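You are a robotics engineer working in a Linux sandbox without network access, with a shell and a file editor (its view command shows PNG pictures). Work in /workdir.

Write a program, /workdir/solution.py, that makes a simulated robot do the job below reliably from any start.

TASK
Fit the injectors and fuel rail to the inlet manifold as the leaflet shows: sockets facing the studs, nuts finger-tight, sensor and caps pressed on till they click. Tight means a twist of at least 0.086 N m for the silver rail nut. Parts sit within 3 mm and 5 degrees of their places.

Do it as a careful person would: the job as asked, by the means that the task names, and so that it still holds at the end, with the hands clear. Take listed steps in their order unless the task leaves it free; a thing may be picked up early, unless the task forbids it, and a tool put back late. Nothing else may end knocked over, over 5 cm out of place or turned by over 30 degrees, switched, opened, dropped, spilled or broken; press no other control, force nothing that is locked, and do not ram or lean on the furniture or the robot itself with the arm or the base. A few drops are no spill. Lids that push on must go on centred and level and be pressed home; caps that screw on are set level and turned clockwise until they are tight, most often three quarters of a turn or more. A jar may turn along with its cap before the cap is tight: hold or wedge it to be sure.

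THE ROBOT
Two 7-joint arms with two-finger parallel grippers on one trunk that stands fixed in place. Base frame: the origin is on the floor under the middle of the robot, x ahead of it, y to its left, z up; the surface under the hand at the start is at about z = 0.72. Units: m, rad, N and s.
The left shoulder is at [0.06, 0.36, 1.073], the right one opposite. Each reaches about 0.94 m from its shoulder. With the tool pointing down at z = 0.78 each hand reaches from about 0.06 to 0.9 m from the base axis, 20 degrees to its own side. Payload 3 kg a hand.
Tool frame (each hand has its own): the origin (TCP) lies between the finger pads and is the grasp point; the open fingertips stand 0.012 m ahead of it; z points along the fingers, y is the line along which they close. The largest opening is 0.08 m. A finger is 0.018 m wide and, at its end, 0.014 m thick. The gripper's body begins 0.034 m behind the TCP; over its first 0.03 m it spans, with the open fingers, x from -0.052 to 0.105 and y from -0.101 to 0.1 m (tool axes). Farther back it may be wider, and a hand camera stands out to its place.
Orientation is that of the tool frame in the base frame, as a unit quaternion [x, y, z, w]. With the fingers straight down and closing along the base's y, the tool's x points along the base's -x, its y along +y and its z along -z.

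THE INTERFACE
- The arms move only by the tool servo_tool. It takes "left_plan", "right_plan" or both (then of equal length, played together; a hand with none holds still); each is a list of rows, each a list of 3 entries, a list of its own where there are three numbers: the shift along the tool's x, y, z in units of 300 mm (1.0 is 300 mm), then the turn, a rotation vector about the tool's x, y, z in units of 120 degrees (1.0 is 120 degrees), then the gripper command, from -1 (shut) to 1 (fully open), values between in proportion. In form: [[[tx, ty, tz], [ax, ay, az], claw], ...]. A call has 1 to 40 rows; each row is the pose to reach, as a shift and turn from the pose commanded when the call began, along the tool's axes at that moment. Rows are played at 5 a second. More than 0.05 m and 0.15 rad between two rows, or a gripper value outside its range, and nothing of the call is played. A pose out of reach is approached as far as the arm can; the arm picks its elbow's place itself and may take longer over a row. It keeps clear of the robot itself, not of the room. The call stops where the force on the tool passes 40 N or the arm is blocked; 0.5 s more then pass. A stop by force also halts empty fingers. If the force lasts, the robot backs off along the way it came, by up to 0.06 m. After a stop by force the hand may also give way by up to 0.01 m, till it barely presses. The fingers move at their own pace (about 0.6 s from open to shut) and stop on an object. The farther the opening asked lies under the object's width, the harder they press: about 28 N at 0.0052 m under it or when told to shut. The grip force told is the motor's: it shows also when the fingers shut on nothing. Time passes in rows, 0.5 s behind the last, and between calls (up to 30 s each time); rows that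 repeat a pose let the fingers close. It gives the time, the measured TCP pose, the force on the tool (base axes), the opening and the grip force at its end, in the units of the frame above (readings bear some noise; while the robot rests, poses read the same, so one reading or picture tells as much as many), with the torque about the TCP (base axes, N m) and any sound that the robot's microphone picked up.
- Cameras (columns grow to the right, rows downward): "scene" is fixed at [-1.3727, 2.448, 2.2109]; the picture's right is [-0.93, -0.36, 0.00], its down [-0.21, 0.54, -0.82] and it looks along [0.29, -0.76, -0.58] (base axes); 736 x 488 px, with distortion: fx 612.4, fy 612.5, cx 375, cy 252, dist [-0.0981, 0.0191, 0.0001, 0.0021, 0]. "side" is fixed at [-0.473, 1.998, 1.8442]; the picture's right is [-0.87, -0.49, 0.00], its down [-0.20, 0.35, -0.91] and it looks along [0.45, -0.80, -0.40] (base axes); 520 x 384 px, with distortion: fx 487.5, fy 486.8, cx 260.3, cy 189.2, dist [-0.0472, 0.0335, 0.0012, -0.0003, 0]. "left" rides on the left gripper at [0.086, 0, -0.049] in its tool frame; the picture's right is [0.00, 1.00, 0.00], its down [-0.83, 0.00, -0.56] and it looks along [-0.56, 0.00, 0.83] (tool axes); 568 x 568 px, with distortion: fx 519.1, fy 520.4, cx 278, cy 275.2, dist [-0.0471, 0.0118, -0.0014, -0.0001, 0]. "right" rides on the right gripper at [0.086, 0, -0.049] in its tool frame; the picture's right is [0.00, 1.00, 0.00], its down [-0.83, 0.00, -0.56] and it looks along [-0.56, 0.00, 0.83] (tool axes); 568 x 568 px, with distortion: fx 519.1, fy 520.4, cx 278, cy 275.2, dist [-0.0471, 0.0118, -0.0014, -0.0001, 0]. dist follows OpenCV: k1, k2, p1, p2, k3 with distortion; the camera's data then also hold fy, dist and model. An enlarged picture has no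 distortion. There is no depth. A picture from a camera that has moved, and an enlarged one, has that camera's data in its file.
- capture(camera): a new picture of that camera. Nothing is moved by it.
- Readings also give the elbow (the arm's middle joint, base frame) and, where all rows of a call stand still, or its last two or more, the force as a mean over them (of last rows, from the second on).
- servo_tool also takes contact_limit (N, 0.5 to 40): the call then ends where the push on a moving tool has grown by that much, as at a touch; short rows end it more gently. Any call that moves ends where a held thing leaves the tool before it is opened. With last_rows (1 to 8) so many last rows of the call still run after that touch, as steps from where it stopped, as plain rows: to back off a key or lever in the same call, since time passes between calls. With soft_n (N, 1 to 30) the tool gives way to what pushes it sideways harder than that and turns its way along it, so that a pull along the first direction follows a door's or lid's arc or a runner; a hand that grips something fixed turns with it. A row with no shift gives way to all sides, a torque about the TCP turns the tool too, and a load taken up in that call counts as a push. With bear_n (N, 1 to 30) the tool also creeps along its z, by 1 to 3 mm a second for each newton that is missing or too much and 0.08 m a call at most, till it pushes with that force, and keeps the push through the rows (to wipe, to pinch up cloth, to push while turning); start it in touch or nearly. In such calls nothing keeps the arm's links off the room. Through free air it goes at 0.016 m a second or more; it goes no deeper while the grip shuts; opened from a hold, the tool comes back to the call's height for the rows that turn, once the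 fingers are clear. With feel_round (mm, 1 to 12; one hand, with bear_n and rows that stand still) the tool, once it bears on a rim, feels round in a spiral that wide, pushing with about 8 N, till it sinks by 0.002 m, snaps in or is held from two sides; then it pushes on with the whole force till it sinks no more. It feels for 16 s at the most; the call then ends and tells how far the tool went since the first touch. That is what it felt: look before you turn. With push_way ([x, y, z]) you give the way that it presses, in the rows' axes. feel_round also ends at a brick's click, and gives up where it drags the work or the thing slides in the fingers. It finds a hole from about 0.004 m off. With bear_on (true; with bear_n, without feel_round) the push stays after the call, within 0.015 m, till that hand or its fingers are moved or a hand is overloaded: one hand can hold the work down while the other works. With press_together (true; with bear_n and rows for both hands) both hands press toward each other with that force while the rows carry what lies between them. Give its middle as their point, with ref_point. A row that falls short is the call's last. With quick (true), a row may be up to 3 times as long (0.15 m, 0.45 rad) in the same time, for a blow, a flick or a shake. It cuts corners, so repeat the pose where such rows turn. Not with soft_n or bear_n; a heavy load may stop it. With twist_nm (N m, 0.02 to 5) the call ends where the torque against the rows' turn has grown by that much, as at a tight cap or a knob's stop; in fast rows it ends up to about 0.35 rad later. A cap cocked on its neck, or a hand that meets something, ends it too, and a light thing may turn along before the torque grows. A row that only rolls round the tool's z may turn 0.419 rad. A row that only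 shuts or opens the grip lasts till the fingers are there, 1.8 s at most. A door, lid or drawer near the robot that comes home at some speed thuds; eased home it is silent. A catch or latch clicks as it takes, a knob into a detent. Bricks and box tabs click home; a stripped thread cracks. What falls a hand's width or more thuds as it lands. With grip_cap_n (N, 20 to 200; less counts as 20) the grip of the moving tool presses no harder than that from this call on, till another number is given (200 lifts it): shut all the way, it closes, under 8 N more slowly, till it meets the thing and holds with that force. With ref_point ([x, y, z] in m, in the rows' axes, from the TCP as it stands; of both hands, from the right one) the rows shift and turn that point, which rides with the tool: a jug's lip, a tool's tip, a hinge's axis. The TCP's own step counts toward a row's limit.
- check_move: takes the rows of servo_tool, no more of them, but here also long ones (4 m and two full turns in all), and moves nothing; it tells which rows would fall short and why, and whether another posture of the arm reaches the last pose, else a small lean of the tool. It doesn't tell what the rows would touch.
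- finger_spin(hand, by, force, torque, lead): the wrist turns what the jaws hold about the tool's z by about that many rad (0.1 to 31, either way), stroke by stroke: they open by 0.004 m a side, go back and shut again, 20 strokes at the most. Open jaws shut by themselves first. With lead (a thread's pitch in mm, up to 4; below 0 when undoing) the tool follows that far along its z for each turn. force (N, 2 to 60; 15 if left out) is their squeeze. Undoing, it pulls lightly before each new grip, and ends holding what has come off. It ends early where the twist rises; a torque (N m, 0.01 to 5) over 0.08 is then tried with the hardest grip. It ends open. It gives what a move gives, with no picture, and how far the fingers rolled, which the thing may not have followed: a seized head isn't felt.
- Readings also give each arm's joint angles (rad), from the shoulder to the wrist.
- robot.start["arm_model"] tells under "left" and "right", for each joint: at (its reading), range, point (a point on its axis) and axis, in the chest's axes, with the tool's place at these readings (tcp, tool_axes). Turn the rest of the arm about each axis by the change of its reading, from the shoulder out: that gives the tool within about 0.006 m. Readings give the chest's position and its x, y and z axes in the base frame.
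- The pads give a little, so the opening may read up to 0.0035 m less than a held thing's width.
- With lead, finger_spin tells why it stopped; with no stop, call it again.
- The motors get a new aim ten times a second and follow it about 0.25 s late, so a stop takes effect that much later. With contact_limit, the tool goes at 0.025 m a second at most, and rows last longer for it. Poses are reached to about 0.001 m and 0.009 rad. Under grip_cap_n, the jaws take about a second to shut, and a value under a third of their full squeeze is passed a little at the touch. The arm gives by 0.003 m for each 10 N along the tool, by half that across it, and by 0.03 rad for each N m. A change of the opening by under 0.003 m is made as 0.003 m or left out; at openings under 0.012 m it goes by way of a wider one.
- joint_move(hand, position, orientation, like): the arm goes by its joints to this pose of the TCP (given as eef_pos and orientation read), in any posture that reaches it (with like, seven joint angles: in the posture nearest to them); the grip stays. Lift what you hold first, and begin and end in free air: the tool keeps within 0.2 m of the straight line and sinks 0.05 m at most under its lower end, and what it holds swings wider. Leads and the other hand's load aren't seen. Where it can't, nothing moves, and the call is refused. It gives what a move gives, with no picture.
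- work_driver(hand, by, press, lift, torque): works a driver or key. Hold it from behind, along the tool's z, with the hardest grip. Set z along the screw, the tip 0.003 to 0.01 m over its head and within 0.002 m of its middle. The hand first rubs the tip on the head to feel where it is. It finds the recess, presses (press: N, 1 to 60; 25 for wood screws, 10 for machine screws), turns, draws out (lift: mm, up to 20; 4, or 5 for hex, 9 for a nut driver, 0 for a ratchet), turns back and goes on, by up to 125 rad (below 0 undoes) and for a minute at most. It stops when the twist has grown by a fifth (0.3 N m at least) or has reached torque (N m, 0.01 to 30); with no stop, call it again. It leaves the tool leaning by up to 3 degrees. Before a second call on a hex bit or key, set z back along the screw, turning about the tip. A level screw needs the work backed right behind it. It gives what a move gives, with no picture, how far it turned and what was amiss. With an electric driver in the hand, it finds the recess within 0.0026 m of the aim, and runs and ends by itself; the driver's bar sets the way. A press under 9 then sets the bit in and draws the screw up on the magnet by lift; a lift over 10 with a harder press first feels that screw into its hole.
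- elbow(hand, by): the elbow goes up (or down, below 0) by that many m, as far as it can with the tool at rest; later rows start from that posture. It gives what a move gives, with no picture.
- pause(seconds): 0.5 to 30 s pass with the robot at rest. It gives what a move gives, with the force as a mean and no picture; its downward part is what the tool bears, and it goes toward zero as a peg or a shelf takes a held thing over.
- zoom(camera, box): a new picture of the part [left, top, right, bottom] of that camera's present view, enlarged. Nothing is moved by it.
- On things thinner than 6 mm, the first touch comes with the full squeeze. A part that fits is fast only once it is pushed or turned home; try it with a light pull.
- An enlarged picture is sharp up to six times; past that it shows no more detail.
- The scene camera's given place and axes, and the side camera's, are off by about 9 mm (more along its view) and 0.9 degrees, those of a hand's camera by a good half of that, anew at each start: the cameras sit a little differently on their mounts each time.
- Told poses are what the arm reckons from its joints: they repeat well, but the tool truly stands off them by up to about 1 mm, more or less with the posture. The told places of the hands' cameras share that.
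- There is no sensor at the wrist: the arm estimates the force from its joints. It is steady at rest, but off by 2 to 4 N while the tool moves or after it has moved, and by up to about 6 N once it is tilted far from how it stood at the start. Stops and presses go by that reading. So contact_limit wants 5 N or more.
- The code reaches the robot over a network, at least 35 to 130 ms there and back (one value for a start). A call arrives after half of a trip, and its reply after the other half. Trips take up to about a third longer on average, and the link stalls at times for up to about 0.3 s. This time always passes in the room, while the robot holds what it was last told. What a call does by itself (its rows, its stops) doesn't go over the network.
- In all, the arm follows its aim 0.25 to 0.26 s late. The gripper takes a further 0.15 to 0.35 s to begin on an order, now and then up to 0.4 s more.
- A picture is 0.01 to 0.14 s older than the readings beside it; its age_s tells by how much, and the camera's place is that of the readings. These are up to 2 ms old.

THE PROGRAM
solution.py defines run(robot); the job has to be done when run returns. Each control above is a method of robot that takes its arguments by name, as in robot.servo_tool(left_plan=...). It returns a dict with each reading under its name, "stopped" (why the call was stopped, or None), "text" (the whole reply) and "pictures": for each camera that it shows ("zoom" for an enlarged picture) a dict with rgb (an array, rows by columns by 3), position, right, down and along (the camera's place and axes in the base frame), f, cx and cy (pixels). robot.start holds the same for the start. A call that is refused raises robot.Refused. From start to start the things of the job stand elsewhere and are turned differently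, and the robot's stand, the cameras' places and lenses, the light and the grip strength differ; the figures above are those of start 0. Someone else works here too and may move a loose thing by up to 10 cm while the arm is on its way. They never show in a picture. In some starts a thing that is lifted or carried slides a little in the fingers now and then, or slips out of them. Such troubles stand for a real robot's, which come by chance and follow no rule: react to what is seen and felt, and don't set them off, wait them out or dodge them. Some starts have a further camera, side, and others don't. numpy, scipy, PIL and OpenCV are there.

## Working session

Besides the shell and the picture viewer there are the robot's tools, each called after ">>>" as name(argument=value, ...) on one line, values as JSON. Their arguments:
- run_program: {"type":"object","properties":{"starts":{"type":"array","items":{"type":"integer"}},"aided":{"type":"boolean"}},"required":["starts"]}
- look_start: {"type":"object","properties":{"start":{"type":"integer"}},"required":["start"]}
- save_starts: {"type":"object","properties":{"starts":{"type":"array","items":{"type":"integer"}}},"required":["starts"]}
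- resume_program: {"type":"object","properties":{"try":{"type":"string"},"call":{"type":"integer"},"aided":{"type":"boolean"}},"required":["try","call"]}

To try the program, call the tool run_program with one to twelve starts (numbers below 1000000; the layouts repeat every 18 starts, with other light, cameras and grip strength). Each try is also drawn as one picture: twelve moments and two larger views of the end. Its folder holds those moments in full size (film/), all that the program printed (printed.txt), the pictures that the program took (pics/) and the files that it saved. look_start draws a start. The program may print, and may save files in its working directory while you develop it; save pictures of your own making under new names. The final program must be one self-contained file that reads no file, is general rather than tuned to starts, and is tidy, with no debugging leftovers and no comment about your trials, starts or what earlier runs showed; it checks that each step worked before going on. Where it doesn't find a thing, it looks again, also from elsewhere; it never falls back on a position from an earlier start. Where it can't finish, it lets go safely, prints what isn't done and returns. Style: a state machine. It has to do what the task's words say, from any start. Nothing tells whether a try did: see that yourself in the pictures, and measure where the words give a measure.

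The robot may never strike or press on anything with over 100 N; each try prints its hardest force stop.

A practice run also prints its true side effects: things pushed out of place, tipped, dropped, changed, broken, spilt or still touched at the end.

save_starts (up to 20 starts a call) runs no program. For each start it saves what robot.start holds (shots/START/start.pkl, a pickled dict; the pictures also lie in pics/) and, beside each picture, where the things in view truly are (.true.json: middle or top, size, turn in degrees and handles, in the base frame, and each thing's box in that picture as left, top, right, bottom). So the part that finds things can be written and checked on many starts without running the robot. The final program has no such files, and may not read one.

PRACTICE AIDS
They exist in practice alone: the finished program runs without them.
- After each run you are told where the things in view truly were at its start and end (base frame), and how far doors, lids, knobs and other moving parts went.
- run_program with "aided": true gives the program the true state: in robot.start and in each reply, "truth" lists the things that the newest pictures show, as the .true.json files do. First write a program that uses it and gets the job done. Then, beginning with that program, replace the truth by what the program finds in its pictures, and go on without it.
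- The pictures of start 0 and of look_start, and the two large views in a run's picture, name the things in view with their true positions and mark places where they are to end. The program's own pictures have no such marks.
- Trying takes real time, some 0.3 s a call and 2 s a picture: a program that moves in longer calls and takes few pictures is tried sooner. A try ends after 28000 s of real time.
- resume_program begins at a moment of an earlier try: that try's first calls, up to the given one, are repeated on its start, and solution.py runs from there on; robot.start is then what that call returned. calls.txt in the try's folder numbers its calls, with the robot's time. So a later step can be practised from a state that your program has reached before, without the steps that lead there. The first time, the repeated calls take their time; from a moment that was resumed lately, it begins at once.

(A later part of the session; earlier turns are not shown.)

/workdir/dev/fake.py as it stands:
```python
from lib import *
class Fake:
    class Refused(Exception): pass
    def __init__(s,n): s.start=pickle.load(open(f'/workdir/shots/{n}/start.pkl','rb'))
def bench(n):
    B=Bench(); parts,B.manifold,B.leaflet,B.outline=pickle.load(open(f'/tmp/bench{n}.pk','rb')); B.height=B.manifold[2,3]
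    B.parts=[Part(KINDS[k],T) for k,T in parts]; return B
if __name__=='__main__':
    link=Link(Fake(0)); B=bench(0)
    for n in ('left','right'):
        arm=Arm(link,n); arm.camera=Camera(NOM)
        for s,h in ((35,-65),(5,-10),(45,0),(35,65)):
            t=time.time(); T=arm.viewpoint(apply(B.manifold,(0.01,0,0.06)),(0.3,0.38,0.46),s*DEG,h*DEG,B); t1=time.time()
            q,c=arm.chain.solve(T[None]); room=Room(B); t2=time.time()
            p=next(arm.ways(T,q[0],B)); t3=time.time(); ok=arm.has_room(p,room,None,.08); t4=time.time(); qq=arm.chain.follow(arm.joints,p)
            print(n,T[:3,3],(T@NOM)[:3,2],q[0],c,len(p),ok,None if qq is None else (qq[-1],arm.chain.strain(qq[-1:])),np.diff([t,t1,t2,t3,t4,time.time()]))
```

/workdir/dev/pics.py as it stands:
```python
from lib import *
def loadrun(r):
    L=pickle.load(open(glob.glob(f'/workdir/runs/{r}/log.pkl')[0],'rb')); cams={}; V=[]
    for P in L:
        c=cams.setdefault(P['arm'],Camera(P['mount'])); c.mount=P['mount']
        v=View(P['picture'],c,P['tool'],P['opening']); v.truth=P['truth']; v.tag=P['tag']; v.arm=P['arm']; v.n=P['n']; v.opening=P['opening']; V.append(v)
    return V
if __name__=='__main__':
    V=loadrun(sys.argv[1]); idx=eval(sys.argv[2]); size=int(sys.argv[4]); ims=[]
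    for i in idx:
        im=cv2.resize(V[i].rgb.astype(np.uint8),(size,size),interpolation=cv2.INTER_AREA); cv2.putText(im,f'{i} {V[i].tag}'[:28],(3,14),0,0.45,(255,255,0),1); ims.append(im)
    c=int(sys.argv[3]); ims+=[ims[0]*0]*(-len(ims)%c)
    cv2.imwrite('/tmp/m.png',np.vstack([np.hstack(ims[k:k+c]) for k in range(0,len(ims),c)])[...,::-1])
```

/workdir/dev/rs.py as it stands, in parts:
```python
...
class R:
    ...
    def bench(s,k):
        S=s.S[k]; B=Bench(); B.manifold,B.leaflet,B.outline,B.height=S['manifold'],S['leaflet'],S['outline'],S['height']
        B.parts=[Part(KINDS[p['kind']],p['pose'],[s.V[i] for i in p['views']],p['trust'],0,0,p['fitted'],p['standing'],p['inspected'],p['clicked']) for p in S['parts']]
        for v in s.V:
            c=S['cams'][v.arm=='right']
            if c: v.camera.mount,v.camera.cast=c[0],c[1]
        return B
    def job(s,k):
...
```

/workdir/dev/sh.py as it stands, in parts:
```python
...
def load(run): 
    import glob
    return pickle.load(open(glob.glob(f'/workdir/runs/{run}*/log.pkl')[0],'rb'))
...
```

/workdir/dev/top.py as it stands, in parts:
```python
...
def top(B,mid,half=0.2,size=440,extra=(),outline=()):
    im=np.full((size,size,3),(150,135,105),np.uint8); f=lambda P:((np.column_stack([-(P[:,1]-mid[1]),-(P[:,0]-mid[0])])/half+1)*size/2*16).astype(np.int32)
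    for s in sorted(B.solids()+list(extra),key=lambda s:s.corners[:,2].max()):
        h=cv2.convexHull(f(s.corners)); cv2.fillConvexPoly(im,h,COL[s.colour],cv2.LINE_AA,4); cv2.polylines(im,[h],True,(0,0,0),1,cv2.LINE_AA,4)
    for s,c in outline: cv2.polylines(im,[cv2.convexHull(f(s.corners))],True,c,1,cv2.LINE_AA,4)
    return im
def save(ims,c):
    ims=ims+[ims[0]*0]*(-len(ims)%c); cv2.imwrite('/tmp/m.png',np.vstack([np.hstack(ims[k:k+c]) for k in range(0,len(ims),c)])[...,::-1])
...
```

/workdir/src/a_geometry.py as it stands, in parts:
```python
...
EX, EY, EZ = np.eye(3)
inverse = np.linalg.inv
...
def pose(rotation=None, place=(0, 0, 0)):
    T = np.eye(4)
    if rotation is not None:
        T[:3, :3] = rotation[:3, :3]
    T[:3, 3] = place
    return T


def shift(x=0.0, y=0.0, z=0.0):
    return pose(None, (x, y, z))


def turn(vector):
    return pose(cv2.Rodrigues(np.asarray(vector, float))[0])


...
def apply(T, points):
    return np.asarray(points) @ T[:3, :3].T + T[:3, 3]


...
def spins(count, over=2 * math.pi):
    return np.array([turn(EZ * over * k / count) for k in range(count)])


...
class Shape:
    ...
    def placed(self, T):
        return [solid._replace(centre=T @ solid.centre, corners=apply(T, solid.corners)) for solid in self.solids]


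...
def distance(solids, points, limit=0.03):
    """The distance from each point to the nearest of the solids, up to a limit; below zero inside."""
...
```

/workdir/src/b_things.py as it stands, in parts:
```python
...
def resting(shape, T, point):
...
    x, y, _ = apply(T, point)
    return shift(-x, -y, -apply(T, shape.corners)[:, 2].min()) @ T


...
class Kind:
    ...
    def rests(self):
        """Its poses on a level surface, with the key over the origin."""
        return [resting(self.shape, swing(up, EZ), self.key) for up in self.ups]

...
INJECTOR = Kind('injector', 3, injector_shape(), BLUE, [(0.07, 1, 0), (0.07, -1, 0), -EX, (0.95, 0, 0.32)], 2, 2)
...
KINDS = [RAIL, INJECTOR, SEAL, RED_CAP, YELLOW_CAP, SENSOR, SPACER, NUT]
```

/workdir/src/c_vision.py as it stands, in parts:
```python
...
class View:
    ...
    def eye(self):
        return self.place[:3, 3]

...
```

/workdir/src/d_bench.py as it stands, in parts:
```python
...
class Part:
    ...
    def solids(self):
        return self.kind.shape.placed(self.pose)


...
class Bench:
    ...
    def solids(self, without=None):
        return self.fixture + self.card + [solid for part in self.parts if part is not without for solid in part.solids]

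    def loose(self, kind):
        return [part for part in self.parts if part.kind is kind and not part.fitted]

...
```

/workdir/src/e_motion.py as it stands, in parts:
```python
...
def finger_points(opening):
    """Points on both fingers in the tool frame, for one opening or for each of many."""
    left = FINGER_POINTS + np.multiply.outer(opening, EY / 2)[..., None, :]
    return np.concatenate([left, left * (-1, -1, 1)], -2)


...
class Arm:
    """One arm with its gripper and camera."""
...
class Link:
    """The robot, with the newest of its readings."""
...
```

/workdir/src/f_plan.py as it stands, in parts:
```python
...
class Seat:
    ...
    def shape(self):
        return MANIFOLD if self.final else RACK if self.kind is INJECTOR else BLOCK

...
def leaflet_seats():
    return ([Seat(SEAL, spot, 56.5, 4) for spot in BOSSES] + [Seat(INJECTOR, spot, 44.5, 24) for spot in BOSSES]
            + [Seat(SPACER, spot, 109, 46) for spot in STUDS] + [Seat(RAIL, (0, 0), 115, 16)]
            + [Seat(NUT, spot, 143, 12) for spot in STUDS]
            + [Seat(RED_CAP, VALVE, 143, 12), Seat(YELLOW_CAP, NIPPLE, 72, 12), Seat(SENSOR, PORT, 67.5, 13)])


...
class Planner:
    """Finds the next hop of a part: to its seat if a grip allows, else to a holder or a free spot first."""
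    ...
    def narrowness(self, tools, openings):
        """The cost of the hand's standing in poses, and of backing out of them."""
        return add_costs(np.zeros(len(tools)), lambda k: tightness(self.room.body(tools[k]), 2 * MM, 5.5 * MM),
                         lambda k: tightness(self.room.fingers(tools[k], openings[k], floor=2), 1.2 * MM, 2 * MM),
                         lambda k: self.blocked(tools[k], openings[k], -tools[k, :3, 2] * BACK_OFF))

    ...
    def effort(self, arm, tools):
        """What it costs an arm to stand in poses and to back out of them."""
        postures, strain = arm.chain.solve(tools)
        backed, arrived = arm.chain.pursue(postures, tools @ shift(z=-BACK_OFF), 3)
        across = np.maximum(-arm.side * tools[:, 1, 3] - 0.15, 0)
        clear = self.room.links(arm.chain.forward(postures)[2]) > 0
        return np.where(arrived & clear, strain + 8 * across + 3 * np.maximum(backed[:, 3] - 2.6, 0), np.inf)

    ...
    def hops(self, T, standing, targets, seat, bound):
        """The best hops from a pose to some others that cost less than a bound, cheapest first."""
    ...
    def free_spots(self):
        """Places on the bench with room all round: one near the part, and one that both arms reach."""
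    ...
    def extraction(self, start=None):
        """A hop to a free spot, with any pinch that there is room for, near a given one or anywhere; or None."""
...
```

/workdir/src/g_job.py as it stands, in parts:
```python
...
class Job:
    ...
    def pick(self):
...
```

```bash
cd /workdir; cat dev/t_ext.py | head -20; cat > dev/t_map.py <<'E'
from top import *
# where a fallen part can be taken: t_map.py layout kind count
n=int(sys.argv[1]); kind=next(k for k in KINDS if k.name==sys.argv[2]); link=Link(Fake(1)); arms=[Arm(link,s) for s in ('left','right')]
seat={s.kind:s for s in leaflet_seats()}[kind]; rng=np.random.default_rng(1); out=[]
B=bench(n)
while len(out)<int(sys.argv[3]):
    B.parts=[]; x,y=rng.uniform((-.11,-.19),(.22,.22)); on=abs(y)<.135 and -.07<x<.11
    if abs(y)<.078 and -.06<x<.075: continue
    rest=kind.rests[rng.integers(2 if kind in(INJECTOR,SEAL,SPACER) else 3)]; T=B.manifold@shift(x,y,.0061*on)@turn(EZ*rng.uniform(0,6.3))@rest
    d=distance(B.solids(),apply(T,kind.shape.skin),.1).min()
    if d<0 or d>.04 or apply(inverse(B.leaflet),T[:3,3])[0]>0: continue
    part=Part(kind,T); B.parts=[part]; P=Planner(B,arms,part); t=time.time()
    spot=shift(*P.free_spots()[0]); 
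    how='grip' if P.hops(T,False,spot@spins(8)@resting(kind.shape,T,kind.key),None,40) else 'pinch' if P.extraction() else 'drag' if hasattr(P,'drag') and P.drag() else 'none'
    out.append((T,how)); 
pickle.dump(out,open(f'/tmp/map{n}{kind.name[:3]}.pk','wb')); print(n,kind.name,Counter(h for _,h in out))
E
cat > dev/t_mapshow.py <<'E'
from top import *
ims=[]
for a in sys.argv[1:]:
    n=int(''.join(c for c in a if c.isdigit())); kind=next(k for k in KINDS if k.name[:3]==a.lstrip('0123456789')); B=bench(n); B.parts=[]
    C={'grip':(0,255,0),'pinch':(0,255,255),'drag':(255,255,0),'none':(255,0,0)}
    ims.append(top(B,apply(B.manifold,(0.06,0.02,0)),0.25,520,outline=[(s,C[h]) for T,h in pickle.load(open(f'/tmp/map{a}.pk','rb')) for s in kind.shape.placed(T)]))
save(ims,min(len(ims),3))
E
ls /tmp/bench*.pk | wc -l; cd dev; export OMP_NUM_THREADS=1 OPENBLAS_NUM_THREADS=1; (timeout 560 python3 t_map.py 7 injector 50 &  timeout 560 python3 t_map.py 7 seal 70; wait)
```

```text
from top import *
from t_plan import desc
for n,kind,at in ((11,INJECTOR,(25,55)),(9,INJECTOR,(26,161)),(5,INJECTOR,(232,341)),(12,SEAL,(123,56)),(0,INJECTOR,(-96,94)),(17,INJECTOR,(10,27))):
    link=Link(Fake(n)); B=bench(n); arms=[Arm(link,s) for s in ('left','right')]
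    part=min(B.loose(kind),key=lambda p:norm(apply(inverse(B.manifold),p.point)[:2]*1e3-at))
    for seed in (0,):
        PL=Planner(B,arms,part,[np.eye(4)]*seed); t=time.time(); h=PL.extraction()
        if not h: print(n,None,time.time()-t); continue
        T=h.pick; pc=pinches(T[None],apply(part.pose,kind.shape.surface(1.5*MM,2.5*MM)))[0]
        print(n,'%.0fs'%(time.time()-t),desc(h,B),'pinch',pc,'w%.1f'%(h.width*1e3),'tcp',h.grip[:3,3]*1e3,'y in part',h.grip[:3,1],'body %.1f fin %.1f'%(PL.room.body(T[None])[0]*1e3,PL.room.fingers(T[None],h.opening)[0]*1e3),'lift',unit(h.lift),'rest',h.target[2,:3])
18
7 injector Counter({'grip': 33, 'pinch': 17})
7 seal Counter({'grip': 40, 'pinch': 29, 'none': 1})
```

```bash
cd /workdir/dev; python3 t_mapshow.py 7inj 7sea; cat > /tmp/a.py <<'E'
from rs import *
r=R('020_start7'); job=r.job(59); part=[p for p in job.bench.loose(INJECTOR) if p.inspected][0]; B=job.bench
print(apply(inverse(B.manifold),part.point),part.pose[:3,:3],apply(inverse(B.manifold),B.leaflet[:3,3]))
for seed in range(3):
    P=Planner(B,job.arms,part,[np.eye(4)]*seed); f=P.pinch_costs; log=[]
    def g(t,p): o=f(t,p); log.append(o[0].min()); return o
    P.pinch_costs=g; pk=P.picks
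    def h(*a): o=pk(*a); print('picks',np.sort(o[0])[:5]); return o
    P.picks=h; hop=P.extraction(); print(np.round(log,1),hop and hop.cost)
E
../py /tmp/a.py
```

```text
[0.14 0.06 0.01] [[ 0.9   0.06  0.43]
 [-0.43 -0.03  0.9 ]
 [ 0.07 -1.   -0.  ]] [ 0.2  -0.07  0.  ]
picks [0.64 0.72 0.75 0.9  0.91]
[20.5  2.5  0.6  0.7  0.6  0.5  0.4  0.4  0.3  0.4  0.3  0.3  0.3  0.3  0.3] None
picks [0.68 0.79 0.81 0.86 0.86]
[10.6  1.6  0.4  0.3  0.3  0.3  0.3  0.3  0.3  0.3  0.3  0.3  0.3  0.3  0.3] None
picks [0.81 0.9  0.96 1.06 1.11]
[11.1  2.6  0.7  0.6  0.4  0.3  0.4  0.3  0.3  0.3  0.3  0.3  0.3  0.3  0.3] None
```

View /tmp/m.png

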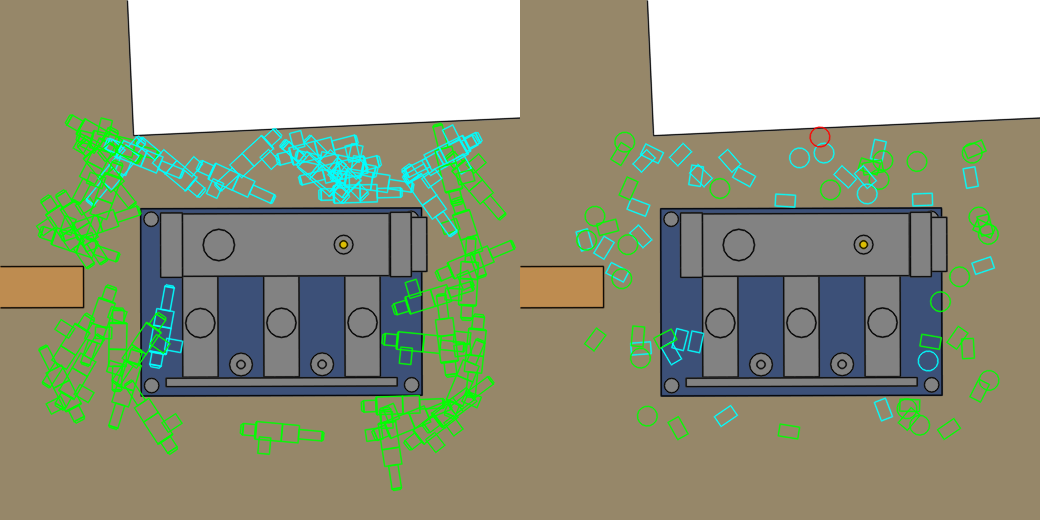

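```bash
cd /workdir/dev; cat > /tmp/a.py <<'E'
from rs import *
r=R('020_start7'); job=r.job(59); part=[p for p in job.bench.loose(INJECTOR) if p.inspected][0]; B=job.bench
P=Planner(B,job.arms,part); on=P.onward; n=[0]
def o(hop,seat):
    n[0]+=1
    if n[0]<4:
        T=shift(*P.free_spots()[0])@spins(12)@resting(INJECTOR.shape,part.pose,INJECTOR.key); tools=T@hop.grip
        print(hop.pick[:3,2],hop.pick[:3,1],hop.width,'dz',T[0][2,3]-part.pose[2,3],'low',apply(hop.pick,finger_points(hop.width))[:,2].min()-B.height,P.free_spots(),P.effort(hop.arm,tools),P.narrowness(tools,np.full(12,hop.width+.006)))
    return on(hop,seat)
P.onward=o; print(P.extraction(),n)
E
../py /tmp/a.py
```

```text
[-0.14 -0.08 -0.99] [-0.24  0.97 -0.04] 0.04786749 dz -0.0008482333134265385 low 0.005258657101304909 [array([ 0.54, -0.36,  0.72])] [inf inf inf inf inf inf inf inf inf inf inf inf] [0.09 0.09 0.09 0.09 0.09 0.09 0.09 0.09 0.09 0.09 0.09 0.1 ]
[-0.13  0.01 -0.99] [-0.24  0.97  0.04] 0.04834425 dz -0.0008482333134265385 low 0.003089751982887079 [array([ 0.54, -0.36,  0.72])] [inf inf inf inf inf inf inf inf inf inf inf inf] [0.26 0.26 0.26 0.26 0.3  0.28 0.26 0.26 0.26 0.26 0.26 0.26]
[-0.11 -0.02 -0.99] [-0.24  0.97  0.  ] 0.048161212 dz -0.0008482333134265385 low 0.005654270733331135 [array([ 0.54, -0.36,  0.72])] [inf inf inf inf inf inf inf inf inf inf inf inf] [0.08 0.08 0.08 0.08 0.09 0.08 0.08 0.08 0.08 0.08 0.08 0.08]
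None [26]
```

```bash
cd /workdir && ls && wc -l src/* && cat build.sh
```

```text
build.sh
cache
dev
pics
py
runs
shots
solution.py
src
start0
texts.txt
trace.txt
   287 src/a_geometry.py
   202 src/b_things.py
   299 src/c_vision.py
   297 src/d_bench.py
   422 src/e_motion.py
   342 src/f_plan.py
   450 src/g_job.py
  2299 total
#!/bin/sh
cd /workdir; cat src/*.py "$@" > solution.py
```

```bash
cd /workdir && cat src/a_geometry.py src/b_things.py
```

```text
"""Fit seals, injectors, spacers, fuel rail, nuts, caps and air sensor to the inlet manifold.

The hand cameras find every thing by fitting a model of it to their pictures. A planner picks
grasps that the arms reach without touching anything, and a state machine takes the parts through
the leaflet's steps, checking each before it goes on.
"""
import itertools
import math
from collections import Counter, namedtuple
from dataclasses import dataclass, field
from functools import cache, cached_property

import cv2
import numpy as np
from scipy.spatial.transform import Rotation

MM = 1e-3
DEG = math.pi / 180
EX, EY, EZ = np.eye(3)
inverse = np.linalg.inv


# ---------------------------------------------------------------------------------------------
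# Poses (4 x 4 matrices) and shapes
# ---------------------------------------------------------------------------------------------

def norm(v):
    return np.linalg.norm(v, axis=-1)


def unit(v):
    v = np.asarray(v, float)
    return v / np.maximum(norm(v), 1e-12)[..., None]


def pose(rotation=None, place=(0, 0, 0)):
    T = np.eye(4)
    if rotation is not None:
        T[:3, :3] = rotation[:3, :3]
    T[:3, 3] = place
    return T


def shift(x=0.0, y=0.0, z=0.0):
    return pose(None, (x, y, z))


def turn(vector):
    return pose(cv2.Rodrigues(np.asarray(vector, float))[0])


def nudge(x):
    """The pose that shifts by x[:3] and turns by the rotation vector x[3:6]."""
    return pose(turn(x[3:6]), x[:3])


def apply(T, points):
    return np.asarray(points) @ T[:3, :3].T + T[:3, 3]


def spread_out(poses, points):
    """The points as each of many poses places them."""
    return points @ poses[:, :3, :3].transpose(0, 2, 1) + poses[:, None, :3, 3]


def moved(T, by):
    """T shifted by a vector in the outer frame."""
    return pose(T, T[:3, 3] + by)


def rotation_vector(T):
    return Rotation.from_matrix(T[..., :3, :3]).as_rotvec()


def gap(A, B):
    """Distance and angle between two poses."""
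    return norm(A[:3, 3] - B[:3, 3]), norm(rotation_vector(inverse(A) @ B))


def between(A, B, share):
    return pose(A @ turn(share * rotation_vector(inverse(A) @ B)), A[:3, 3] + share * (B[:3, 3] - A[:3, 3]))


def angle(a, b):
    return math.acos(np.clip(unit(a) @ unit(b), -1, 1))


def swing(a, b):
    """The least turn that takes the direction a to the direction b."""
    axis = np.cross(a, b)
    return turn((unit(axis) if norm(axis) > 1e-9 else frame_about(a)[:, 0]) * angle(a, b))


def frame_about(axis):
    """A rotation whose z is the given axis."""
    z = unit(axis)
    x = unit(np.cross(EY, z)) if abs(z[1]) < 0.9 else unit(np.cross(z, EZ))
    return np.column_stack([x, np.cross(z, x), z])


def jittered(poses, length, arc, random):
    """Poses moved at random along and about their own axes."""
    by = np.tile(np.eye(4), (len(poses), 1, 1))
    by[:, :3, :3] = Rotation.from_rotvec(random.normal(size=(len(poses), 3)) * arc).as_matrix()
    by[:, :3, 3] = random.normal(size=(len(poses), 3)) * length
    return poses @ by


def spins(count, over=2 * math.pi):
    return np.array([turn(EZ * over * k / count) for k in range(count)])


Solid = namedtuple('Solid', 'centre half radii colour corners')    # a box has no radii


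class Shape:
    """A rigid body of cones and boxes, with the edges that a camera sees. It is built in mm."""

    def __init__(self, spacing=1.0):
        self.spacing = spacing
        self.solids = []
        self.creases = []       # (points, tangents, normal of the face that shows them, lift)
        self.sides = []         # (points on the axis, radii, axis, two normals that bound the side)

    def ring(self, base, axis, radius, height, facing=0, sunk=0.0):
        """A round edge; one that is sunk into a solid counts as lying that much farther out."""
        R = frame_about(axis)
        a = np.linspace(0, 2 * math.pi, max(16, round(2 * math.pi * radius / self.spacing)), endpoint=False)
        local = np.column_stack([radius * np.cos(a), radius * np.sin(a), np.full(len(a), height)])
        tangents = np.column_stack([-np.sin(a), np.cos(a), 0 * a]) @ R.T
        normal = np.tile(facing * R[:, 2], (len(a), 1))
        self.creases.append(((local @ R.T + base) * MM, tangents, normal, normal * sunk * MM))
        return self

    def line(self, a, b):
        a, b = np.array(a, float), np.array(b, float)
        s = self._steps(norm(b - a))
        none = np.zeros((len(s), 3))
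        self.creases.append(((a + s[:, None] * (b - a)) * MM, none + unit(b - a), none, none))
        return self

    def lathe(self, base, axis, profile, colour=None, rings=(), edges=True):
        """A body turned about an axis; the profile lists (radius, height) from the base on."""
        base, R = np.array(base, float), frame_about(axis)
        a = np.linspace(0, 2 * math.pi, 16, endpoint=False)
        circle = np.column_stack([np.cos(a), np.sin(a), 0 * a]) @ R.T
        for (r0, h0), (r1, h1) in zip(profile, profile[1:]):
            if h1 > h0:
                low, high, wide = base + R[:, 2] * h0, base + R[:, 2] * h1, max(r0, r1)
                self.solids.append(Solid(pose(R, (low + high) / 2 * MM), np.array([wide, wide, (h1 - h0) / 2]) * MM,
                                         (r0 * MM, r1 * MM), colour,
                                         np.vstack([low + r0 * circle, high + r1 * circle]) * MM))
                if edges and h1 - h0 > 2:
                    self._side(low, high, r0, r1)
        for index in rings:
            self.ring(base, axis, *profile[index])
        return self

    def box(self, low, high, colour=None, fillet=0.0, edges=True, at=np.eye(4)):
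        low, high = np.array(low, float), np.array(high, float)
        middle, half = (low + high) / 2, (high - low) / 2
        centre, size = at @ pose(None, middle * MM), (half - 0.3 * fillet) * MM
        corners = apply(centre, size * list(itertools.product((-1, 1), repeat=3)))
        self.solids.append(Solid(centre, size, None, colour, corners))
        R, origin = at[:3, :3], at[:3, 3] / MM
        for k, su, sv in itertools.product(range(3), (-1, 1), (-1, 1)) if edges else ():
            along, u, v = np.eye(3)[k], su * np.eye(3)[(k + 1) % 3], sv * np.eye(3)[(k + 2) % 3]
            a, b = (R @ (middle + (u + v + s * along) * (half - fillet)) + origin for s in (-1, 1))
            if fillet:
                self._side(a, b, fillet, fillet, (R @ u, R @ v))
            elif half[k] > 1.5:
                self.line(a, b)
        return self

    def _steps(self, length):
        count = max(2, round(length / self.spacing))
        return (np.arange(count) + 0.5) / count

    def _side(self, a, b, r0, r1, bounds=np.zeros((2, 3))):
        s = self._steps(norm(b - a))
        self.sides.append(((a + s[:, None] * (b - a)) * MM, (r0 + s * (r1 - r0)) * MM,
                           np.tile(unit(b - a), (len(s), 1)), np.tile(bounds, (len(s), 1, 1))))

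    @cached_property
    def corners(self):
        return np.vstack([solid.corners for solid in self.solids])

    @cached_property
    def middle(self):
        return (self.corners.min(0) + self.corners.max(0)) / 2

    @cached_property
    def radius(self):
        return norm(self.corners - self.middle).max()

    @cached_property
    def skin(self):
        return self.surface(4 * MM, 16 * MM)

    def surface(self, finest, coarsest):
        """Points all over the surface, closer together on small solids than on large ones."""
        points = []
        for centre, half, radii, _, _ in self.solids:
            step = np.clip(np.median(half) / 2.2, finest, coarsest)
            axes = [np.linspace(-h, h, max(2, round(2 * h / step) + 1)) for h in half]
            grid = np.stack(np.meshgrid(*axes), -1).reshape(-1, 3)
            grid = grid[(np.abs(grid) > half - 1e-9).any(1)]
            if radii is not None:
                out = np.abs(grid[:, :2]).max(1) / half[0] * np.interp(grid[:, 2], (-half[2], half[2]), radii)
                grid[:, :2] = unit(grid[:, :2]) * out[:, None]
            points.append(apply(centre, grid))
        return np.vstack(points)

    def edges(self, eye):
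        """The edge points that face an eye, their tangents, and the points to test for being hidden."""
        found = []
        if self.creases:
            p, tangent, normal, lift = (np.concatenate(column) for column in zip(*self.creases))
            found.append((p, tangent, p + lift, ((eye - p) * normal).sum(1) >= 0))
        if self.sides:
            p, radius, axis, bounds = (np.concatenate(column) for column in zip(*self.sides))
            out = eye - p
            out -= axis * (out * axis).sum(1, keepdims=True)
            lean = np.minimum(radius / np.maximum(norm(out), 1e-9), 1)[:, None]
            for sign in (-1, 1):
                normal = lean * unit(out) + sign * np.sqrt(1 - lean ** 2) * np.cross(axis, unit(out))
                rim = p + radius[:, None] * normal
                facing = (np.einsum('nij,nj->ni', bounds, normal) >= 0).all(1) & (lean[:, 0] < 0.7)
                found.append((rim, axis, rim, facing))
        points, tangents, probes, facing = (np.concatenate(column) for column in zip(*found))
        return points[facing], tangents[facing], probes[facing]

    def placed(self, T):
        return [solid._replace(centre=T @ solid.centre, corners=apply(T, solid.corners)) for solid in self.solids]


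def hidden(solids, eye, points, slack=0.25 * MM):
    """Which points lie behind one of the solids, seen from the eye."""
    result = np.zeros(len(points), bool)
    if not len(points):
        return result
    middle = points.mean(0)
    sight, spread = middle - eye, norm(points - middle).max()
    for centre, half, radii, _, _ in solids:
        share = np.clip((centre[:3, 3] - eye) @ sight / (sight @ sight), 0, 1)
        if norm(eye + share * sight - centre[:3, 3]) > spread + norm(half):
            continue
        back = inverse(centre)
        start = apply(back, points)
        way = apply(back, eye) - start
        way[np.abs(way) < 1e-9] = 1e-9
        size = np.maximum(half - slack, 0.5 * half)
        t0, t1 = (-size - start) / way, (size - start) / way
        near, far = np.minimum(t0, t1), np.maximum(t0, t1)
        if radii is None:
            near, far = near.max(1), far.min(1)
        else:
            a = (way[:, :2] ** 2).sum(1)
            b = -(start[:, :2] * way[:, :2]).sum(1) / a
            reach = b * b - ((start[:, :2] ** 2).sum(1) - (min(radii) - slack) ** 2) / a
            root = np.sqrt(np.maximum(reach, 0))
            near, far = np.maximum(near[:, 2], b - root), np.minimum(far[:, 2], b + root)
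        result |= np.maximum(near, 0) < np.minimum(far, 1)
    return result


def distance(solids, points, limit=0.03):
    """The distance from each point to the nearest of the solids, up to a limit; below zero inside."""
    best = np.full(len(points), limit)
    columns = np.ascontiguousarray(points.T)
    least, most = columns.min(1, initial=np.inf), columns.max(1, initial=-np.inf)
    for centre, half, radii, _, corners in solids:
        low, high = corners.min(0) - limit, corners.max(0) + limit
        if (low > most).any() or (high < least).any():
            continue
        near = np.flatnonzero((columns[2] < high[2]) & (columns[0] > low[0]) & (columns[0] < high[0])
                              & (columns[1] > low[1]) & (columns[1] < high[1]))
        if not len(near):
            continue
        x, y, z = np.abs(centre[:3, :3].T @ (columns[:, near] - centre[:3, 3:]))
        out = np.array([x - half[0], y - half[1], z - half[2]] if radii is None
                       else [np.hypot(x, y) - half[0], z - half[2]])
        signed = np.sqrt((np.maximum(out, 0) ** 2).sum(0)) + np.minimum(out.max(0), 0)
        best[near] = np.minimum(best[near], signed)
    return best


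# ---------------------------------------------------------------------------------------------
# The things of the job
# ---------------------------------------------------------------------------------------------
# The manifold's frame lies on the bench under the middle boss; the studs stand toward -x, and y
# runs along the row of bosses. A part's frame lies in its lower end, with the same axes once the
# part is fitted.

NOTHING, GREEN, BLUE, RED, YELLOW, BLACK, GREY, METAL, PLATE, WOOD, PAPER = range(11)
ORIGIN = (0, 0, 0)
BOSSES = [(0, y) for y in (-78, 0, 78)]
STUDS = [(-40, y) for y in (-39, 39)]
PORT, NIPPLE, VALVE = (75, 60), (75, -60), (0, -88)
RACK_HOLES = [(35, y) for y in (215, 270, 325)]
BLOCK_HOLE = (35, 405)


def manifold_shape():
    shape = Shape(1.0)
    shape.box((-70, -135, 0), (110, 135, 6), PLATE)
    shape.box((-62, -112, 1), (-52, 112, 50), GREY, fillet=3)
    shape.lathe((75, 0, 36), EY, [(30, -105), (30, 95)], GREY)
    shape.lathe((75, 0, 36), EY, [(31, -125), (31, -105), (30, -105), (30, -104)], GREY, edges=False)
    shape.lathe((75, 0, 36), EY, [(26, -140), (26, -125)], GREY, edges=False)
    shape.lathe((75, 0, 36), EY, [(31, 95), (31, 116)], GREY, edges=False)
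    for x, y in itertools.product((-60, 100), (-125, 125)):
        shape.lathe((x, y, 0), EZ, [(7, 6), (7, 10)], GREY, edges=False)
    for x, y in BOSSES:
        shape.lathe((0, y, 26), EX, [(17, -52), (17, 75)], GREY)
        shape.lathe((x, y, 0), EZ, [(14, 26), (14, 56.5)], GREY)
        shape.lathe((x, y, 0), EZ, [(14, 56.5), (14, 60.5)], GREY, edges=False)
        shape.ring((x, y, 0), EZ, 9.9, 59.6, 1, sunk=1).ring((x, y, 0), EZ, 13.5, 60.5)
        shape.ring((-62, y, 26.3), -EX, 13.8, 0.05, 1)
    for x, y in STUDS:
        shape.lathe((x, y, 0), EZ, [(11, 6), (8.5, 109), (3.9, 109), (3.9, 154.1), (3, 155)], GREY, (1, 2, 4))
    shape.lathe((*PORT, 0), EZ, [(15, 36), (15, 80), (14.5, 80.5)], GREY, (2,))
    shape.ring((*PORT, 0), EZ, 6.8, 79.6, 1, sunk=1)
    shape.lathe((*NIPPLE, 0), EZ, [(9, 36), (9, 72)], GREY, (1,))
    shape.lathe((*NIPPLE, 0), EZ, [(3.6, 72), (3.6, 83), (2.6, 84)], YELLOW, (0, 1, 2))
    return shape


def holder_shape(low, high, holes, radius):
    shape = Shape(1.0).box(low, high, WOOD, fillet=0.6)
    for x, y in holes:
        shape.ring((x, y, 0), EZ, radius, high[2] - 1, 1, sunk=1).ring((x, y, 0), EZ, radius + 1, high[2], 1)
    return shape


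def leaflet_shape():
    """A tent card; its frame lies under the middle of the front edge, with x toward the back."""
    shape = Shape(5.0)
    for foot, run in ((0, 134), (193, -59)):
        shape.box((-1, -210, 0), (1, 210, math.hypot(run, 265)), PAPER,
                  at=shift(foot * MM) @ turn(EY * math.atan2(run, 265)))
    return shape


def bush_shape(radius, height, bore, colour):
    shape = Shape(0.4).lathe(ORIGIN, EZ, [(radius, 0.3), (radius, height - 0.3)], colour)
    for end, facing in ((0, -1), (height, 1)):
        shape.ring(ORIGIN, EZ, radius, end - 0.6 * facing)
        shape.ring(ORIGIN, EZ, bore, end - facing, facing, sunk=1)
    return shape


def cap_shape(colour):
    shape = Shape(0.4).lathe(ORIGIN, EZ, [(7.5, 0.3), (7.5, 16.6)], colour)
    shape.ring(ORIGIN, EZ, 7.5, 0.6).ring(ORIGIN, EZ, 7.5, 13).ring(ORIGIN, EZ, 6.6, 17, 1)
    return shape.ring(ORIGIN, EZ, 4.4, 0, -1).ring(ORIGIN, EZ, 6.6, 0, -1)


def nut_shape():
    shape = Shape(0.4).lathe(ORIGIN, EZ, [(8.5, 0), (8.5, 1.5)], METAL, (0, 1))
    for spin in spins(3, math.pi):
        shape.box((-3.75, -6.5, 1.5), (3.75, 6.5, 11), METAL, edges=False, at=spin)
    corners = [apply(spin, (7.5, 0, 0)) for spin in spins(6)]
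    for a, b in zip(corners, corners[1:] + corners[:1]):
        shape.line(a + 11 * EZ, b + 11 * EZ).line(a + 2.5 * EZ, a + 11 * EZ)
    return shape.ring(ORIGIN, EZ, 4.25, 11, 1).ring(ORIGIN, EZ, 4.25, 0, -1)


def injector_shape():
    shape = Shape(0.5)
    shape.lathe(ORIGIN, EZ, [(3.5, 0), (4.55, 1.5), (4.55, 24), (8.4, 24), (8.4, 40.3)], METAL, (0, 3))
    shape.lathe(ORIGIN, EZ, [(8.5, 40.3), (8.5, 65.3), (7.8, 66)], BLUE, (0, 1, 2))
    shape.lathe(ORIGIN, EZ, [(5.5, 66), (5.5, 77.8), (4.2, 80)], METAL, (1, 2))
    shape.ring(ORIGIN, EZ, 5.6, 73.8).ring(ORIGIN, EZ, 5.6, 76.4)
    return shape.box((-21.8, -7, 50), (-6, 7, 62), BLACK, fillet=1.5)


def sensor_shape():
    shape = Shape(0.5).lathe(ORIGIN, EZ, [(5.05, 0), (6.55, 2), (6.55, 13)], BLACK, (0,))
    shape.box((-11.9, -10.9, 13), (11.9, 10.9, 29), BLACK, fillet=2.5)
    return shape.box((-26, -7, 17), (-11, 7, 27), METAL, fillet=1.2)


def rail_shape():
    shape = Shape(1.0).box((-9.4, -100, 10.6), (9.4, 100, 28), YELLOW, fillet=2.5)
    for x, y in BOSSES:
        shape.lathe((x, y, 0), EZ, [(10.5, 0), (10.5, 11)], YELLOW, (0,))
    for x, y in STUDS:
        shape.box((-50, y - 10, 24), (-8, y + 10, 28), YELLOW, fillet=0.8).ring((x, y, 0), EZ, 4.7, 27.5, 1, sunk=1)
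    shape.lathe((*VALVE, 0), EZ, [(3.65, 28), (3.65, 39), (2.65, 40)], YELLOW, (0, 1, 2))
    return shape.lathe((0, 0, 19.2), EY, [(3.85, 100), (3.85, 122)], YELLOW, (1,))


def hand_shape():
    """The gripper's body with its camera and the wrist, in the tool frame."""
    shape = Shape()
    for x, y, front in ((16, 89, -34), (12, 96, -36), (20, 90, -38), (12, 102, -41), (18.5, 98, -46), (27, 25, -60)):
        shape.box((-x, -y, -112), (x, y, front), edges=False)
    shape.box((-51, -17, -80), (-20, 17, -44.5), edges=False)
    shape.box((-11.5, -12, -28), (11.5, 12, -4.5), edges=False, at=shift(82.5 * MM, 0, -51 * MM) @ turn(-0.6 * EY))
    shape.box((0, -7, -5), (75, 7, 5), edges=False, at=shift(25 * MM, 0, -95 * MM) @ turn(-0.45 * EY))
    shape.box((30, -28, -155), (92, 28, -112), edges=False, at=turn(45 * DEG * EZ))
    return shape.lathe(ORIGIN, EZ, [(48, -260), (48, -110)], edges=False)


def finger_shape():
    """The finger on the side of +y, with its pad at y = 0."""
    shape = Shape().box((-9, 0, -6), (9, 14, 12), edges=False)
    return shape.box((-9.5, 5, -15), (9.5, 20, -6), edges=False).box((-10.5, 8, -34), (10.5, 26, -15), edges=False)


MANIFOLD, LEAFLET, HAND, FINGER = manifold_shape(), leaflet_shape(), hand_shape(), finger_shape()
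RACK = holder_shape((15, 190, 0), (55, 350, 30), RACK_HOLES, 5)
BLOCK = holder_shape((15, 385, 0), (55, 425, 20), [BLOCK_HOLE], 7)


def finger_poses(opening):
    return [spin @ shift(0, opening / 2, 0) for spin in spins(2)]


def resting(shape, T, point):
    """The pose in which a shape, turned as in T, touches the level z = 0 with one of its points over the origin."""
    x, y, _ = apply(T, point)
    return shift(-x, -y, -apply(T, shape.corners)[:, 2].min()) @ T


@dataclass(eq=False)
class Kind:
    name: str
    count: int
    shape: Shape
    colour: int             # the colour that it is found by
    ups: list               # the directions in it that may point up while it rests
    usual: int = 1          # so many of the first of those are the usual ones,
    steady: int = 3         # and so many are fit to put it down in
    symmetry: int = 1       # in so many turns about its z it looks the same
    reversible: bool = False
    lean: float = 0         # let go so many degrees off a rest, it still falls into it

    @cached_property
    def key(self):
        """The middle of its body of that colour."""
        solids = [solid for solid in self.shape.solids if solid.colour == self.colour]
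        return max(solids, key=lambda solid: solid.half.prod()).centre[:3, 3]

    @cached_property
    def rests(self):
        """Its poses on a level surface, with the key over the origin."""
        return [resting(self.shape, swing(up, EZ), self.key) for up in self.ups]

    def reversed(self, T):
        """A pose turned end for end."""
        return T @ shift(z=2 * self.shape.middle[2]) @ turn(math.pi * EX)

    def likenesses(self, T):
        """The poses in which it looks as it does in T."""
        poses = T @ spins(self.symmetry)
        return np.vstack([poses, self.reversed(poses)]) if self.reversible else poses

    def off_rest(self, T, rest):
        """The least turn that brings it from a pose into a rest."""
        poses = self.likenesses(T)
        return swing(apply(pose(poses[np.argmax(poses[:, 2, :3] @ rest[2, :3])]), rest[2, :3]), EZ)

    def settled(self, T, height):
        """The pose into which it falls when it is let go just over a level surface."""
        by = max((self.off_rest(T, rest) for rest in self.rests), key=np.trace)
        return shift(*apply(T, self.key)[:2], height) @ resting(self.shape, by @ T, self.key)

    def landings(self, rest, lean):
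        """The poses over the origin that lean off a rest by an angle."""
        tips = [turn(lean * spin[:3, 0]) for spin in spins(4 if lean else 1)]
        sides = spins(2 if self.symmetry > 1 and abs(rest[2, 2]) < 0.9 else 1)
        return np.vstack([spins(8) @ resting(self.shape, tip @ rest @ side, self.key) for tip in tips for side in sides])


ROUND = 24
SEAL = Kind('seal', 3, bush_shape(9.5, 12, 5, GREEN), GREEN, [EZ, EX], symmetry=ROUND, reversible=True, lean=28)
INJECTOR = Kind('injector', 3, injector_shape(), BLUE, [(0.07, 1, 0), (0.07, -1, 0), -EX, (0.95, 0, 0.32)], 2, 2)
SPACER = Kind('spacer', 2, bush_shape(8.5, 30, 4.6, BLACK), BLACK, [EZ, EX], symmetry=ROUND, reversible=True, lean=12)
RAIL = Kind('fuel rail', 1, rail_shape(), YELLOW, [EZ, (-1, 0, -0.07), (0.52, 0, 0.85), (0, -0.065, -1)], 1, 2)
NUT = Kind('rail nut', 2, nut_shape(), METAL, [EZ, -EZ, (0, 1, -0.11)], symmetry=6, lean=26)
RED_CAP = Kind('red cap', 1, cap_shape(RED), RED, [EZ, -EZ, EX], symmetry=ROUND, lean=18)
YELLOW_CAP = Kind('yellow cap', 1, cap_shape(YELLOW), YELLOW, [EZ, -EZ, EX], symmetry=ROUND, lean=18)
SENSOR = Kind('air sensor', 1, sensor_shape(), BLACK, [EY, -EY, -EX, -EZ, (0.64, 0, 0.76)], 2, 4, lean=18)
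CAPS = (RED_CAP, YELLOW_CAP)
KINDS = [RAIL, INJECTOR, SEAL, RED_CAP, YELLOW_CAP, SENSOR, SPACER, NUT]
```

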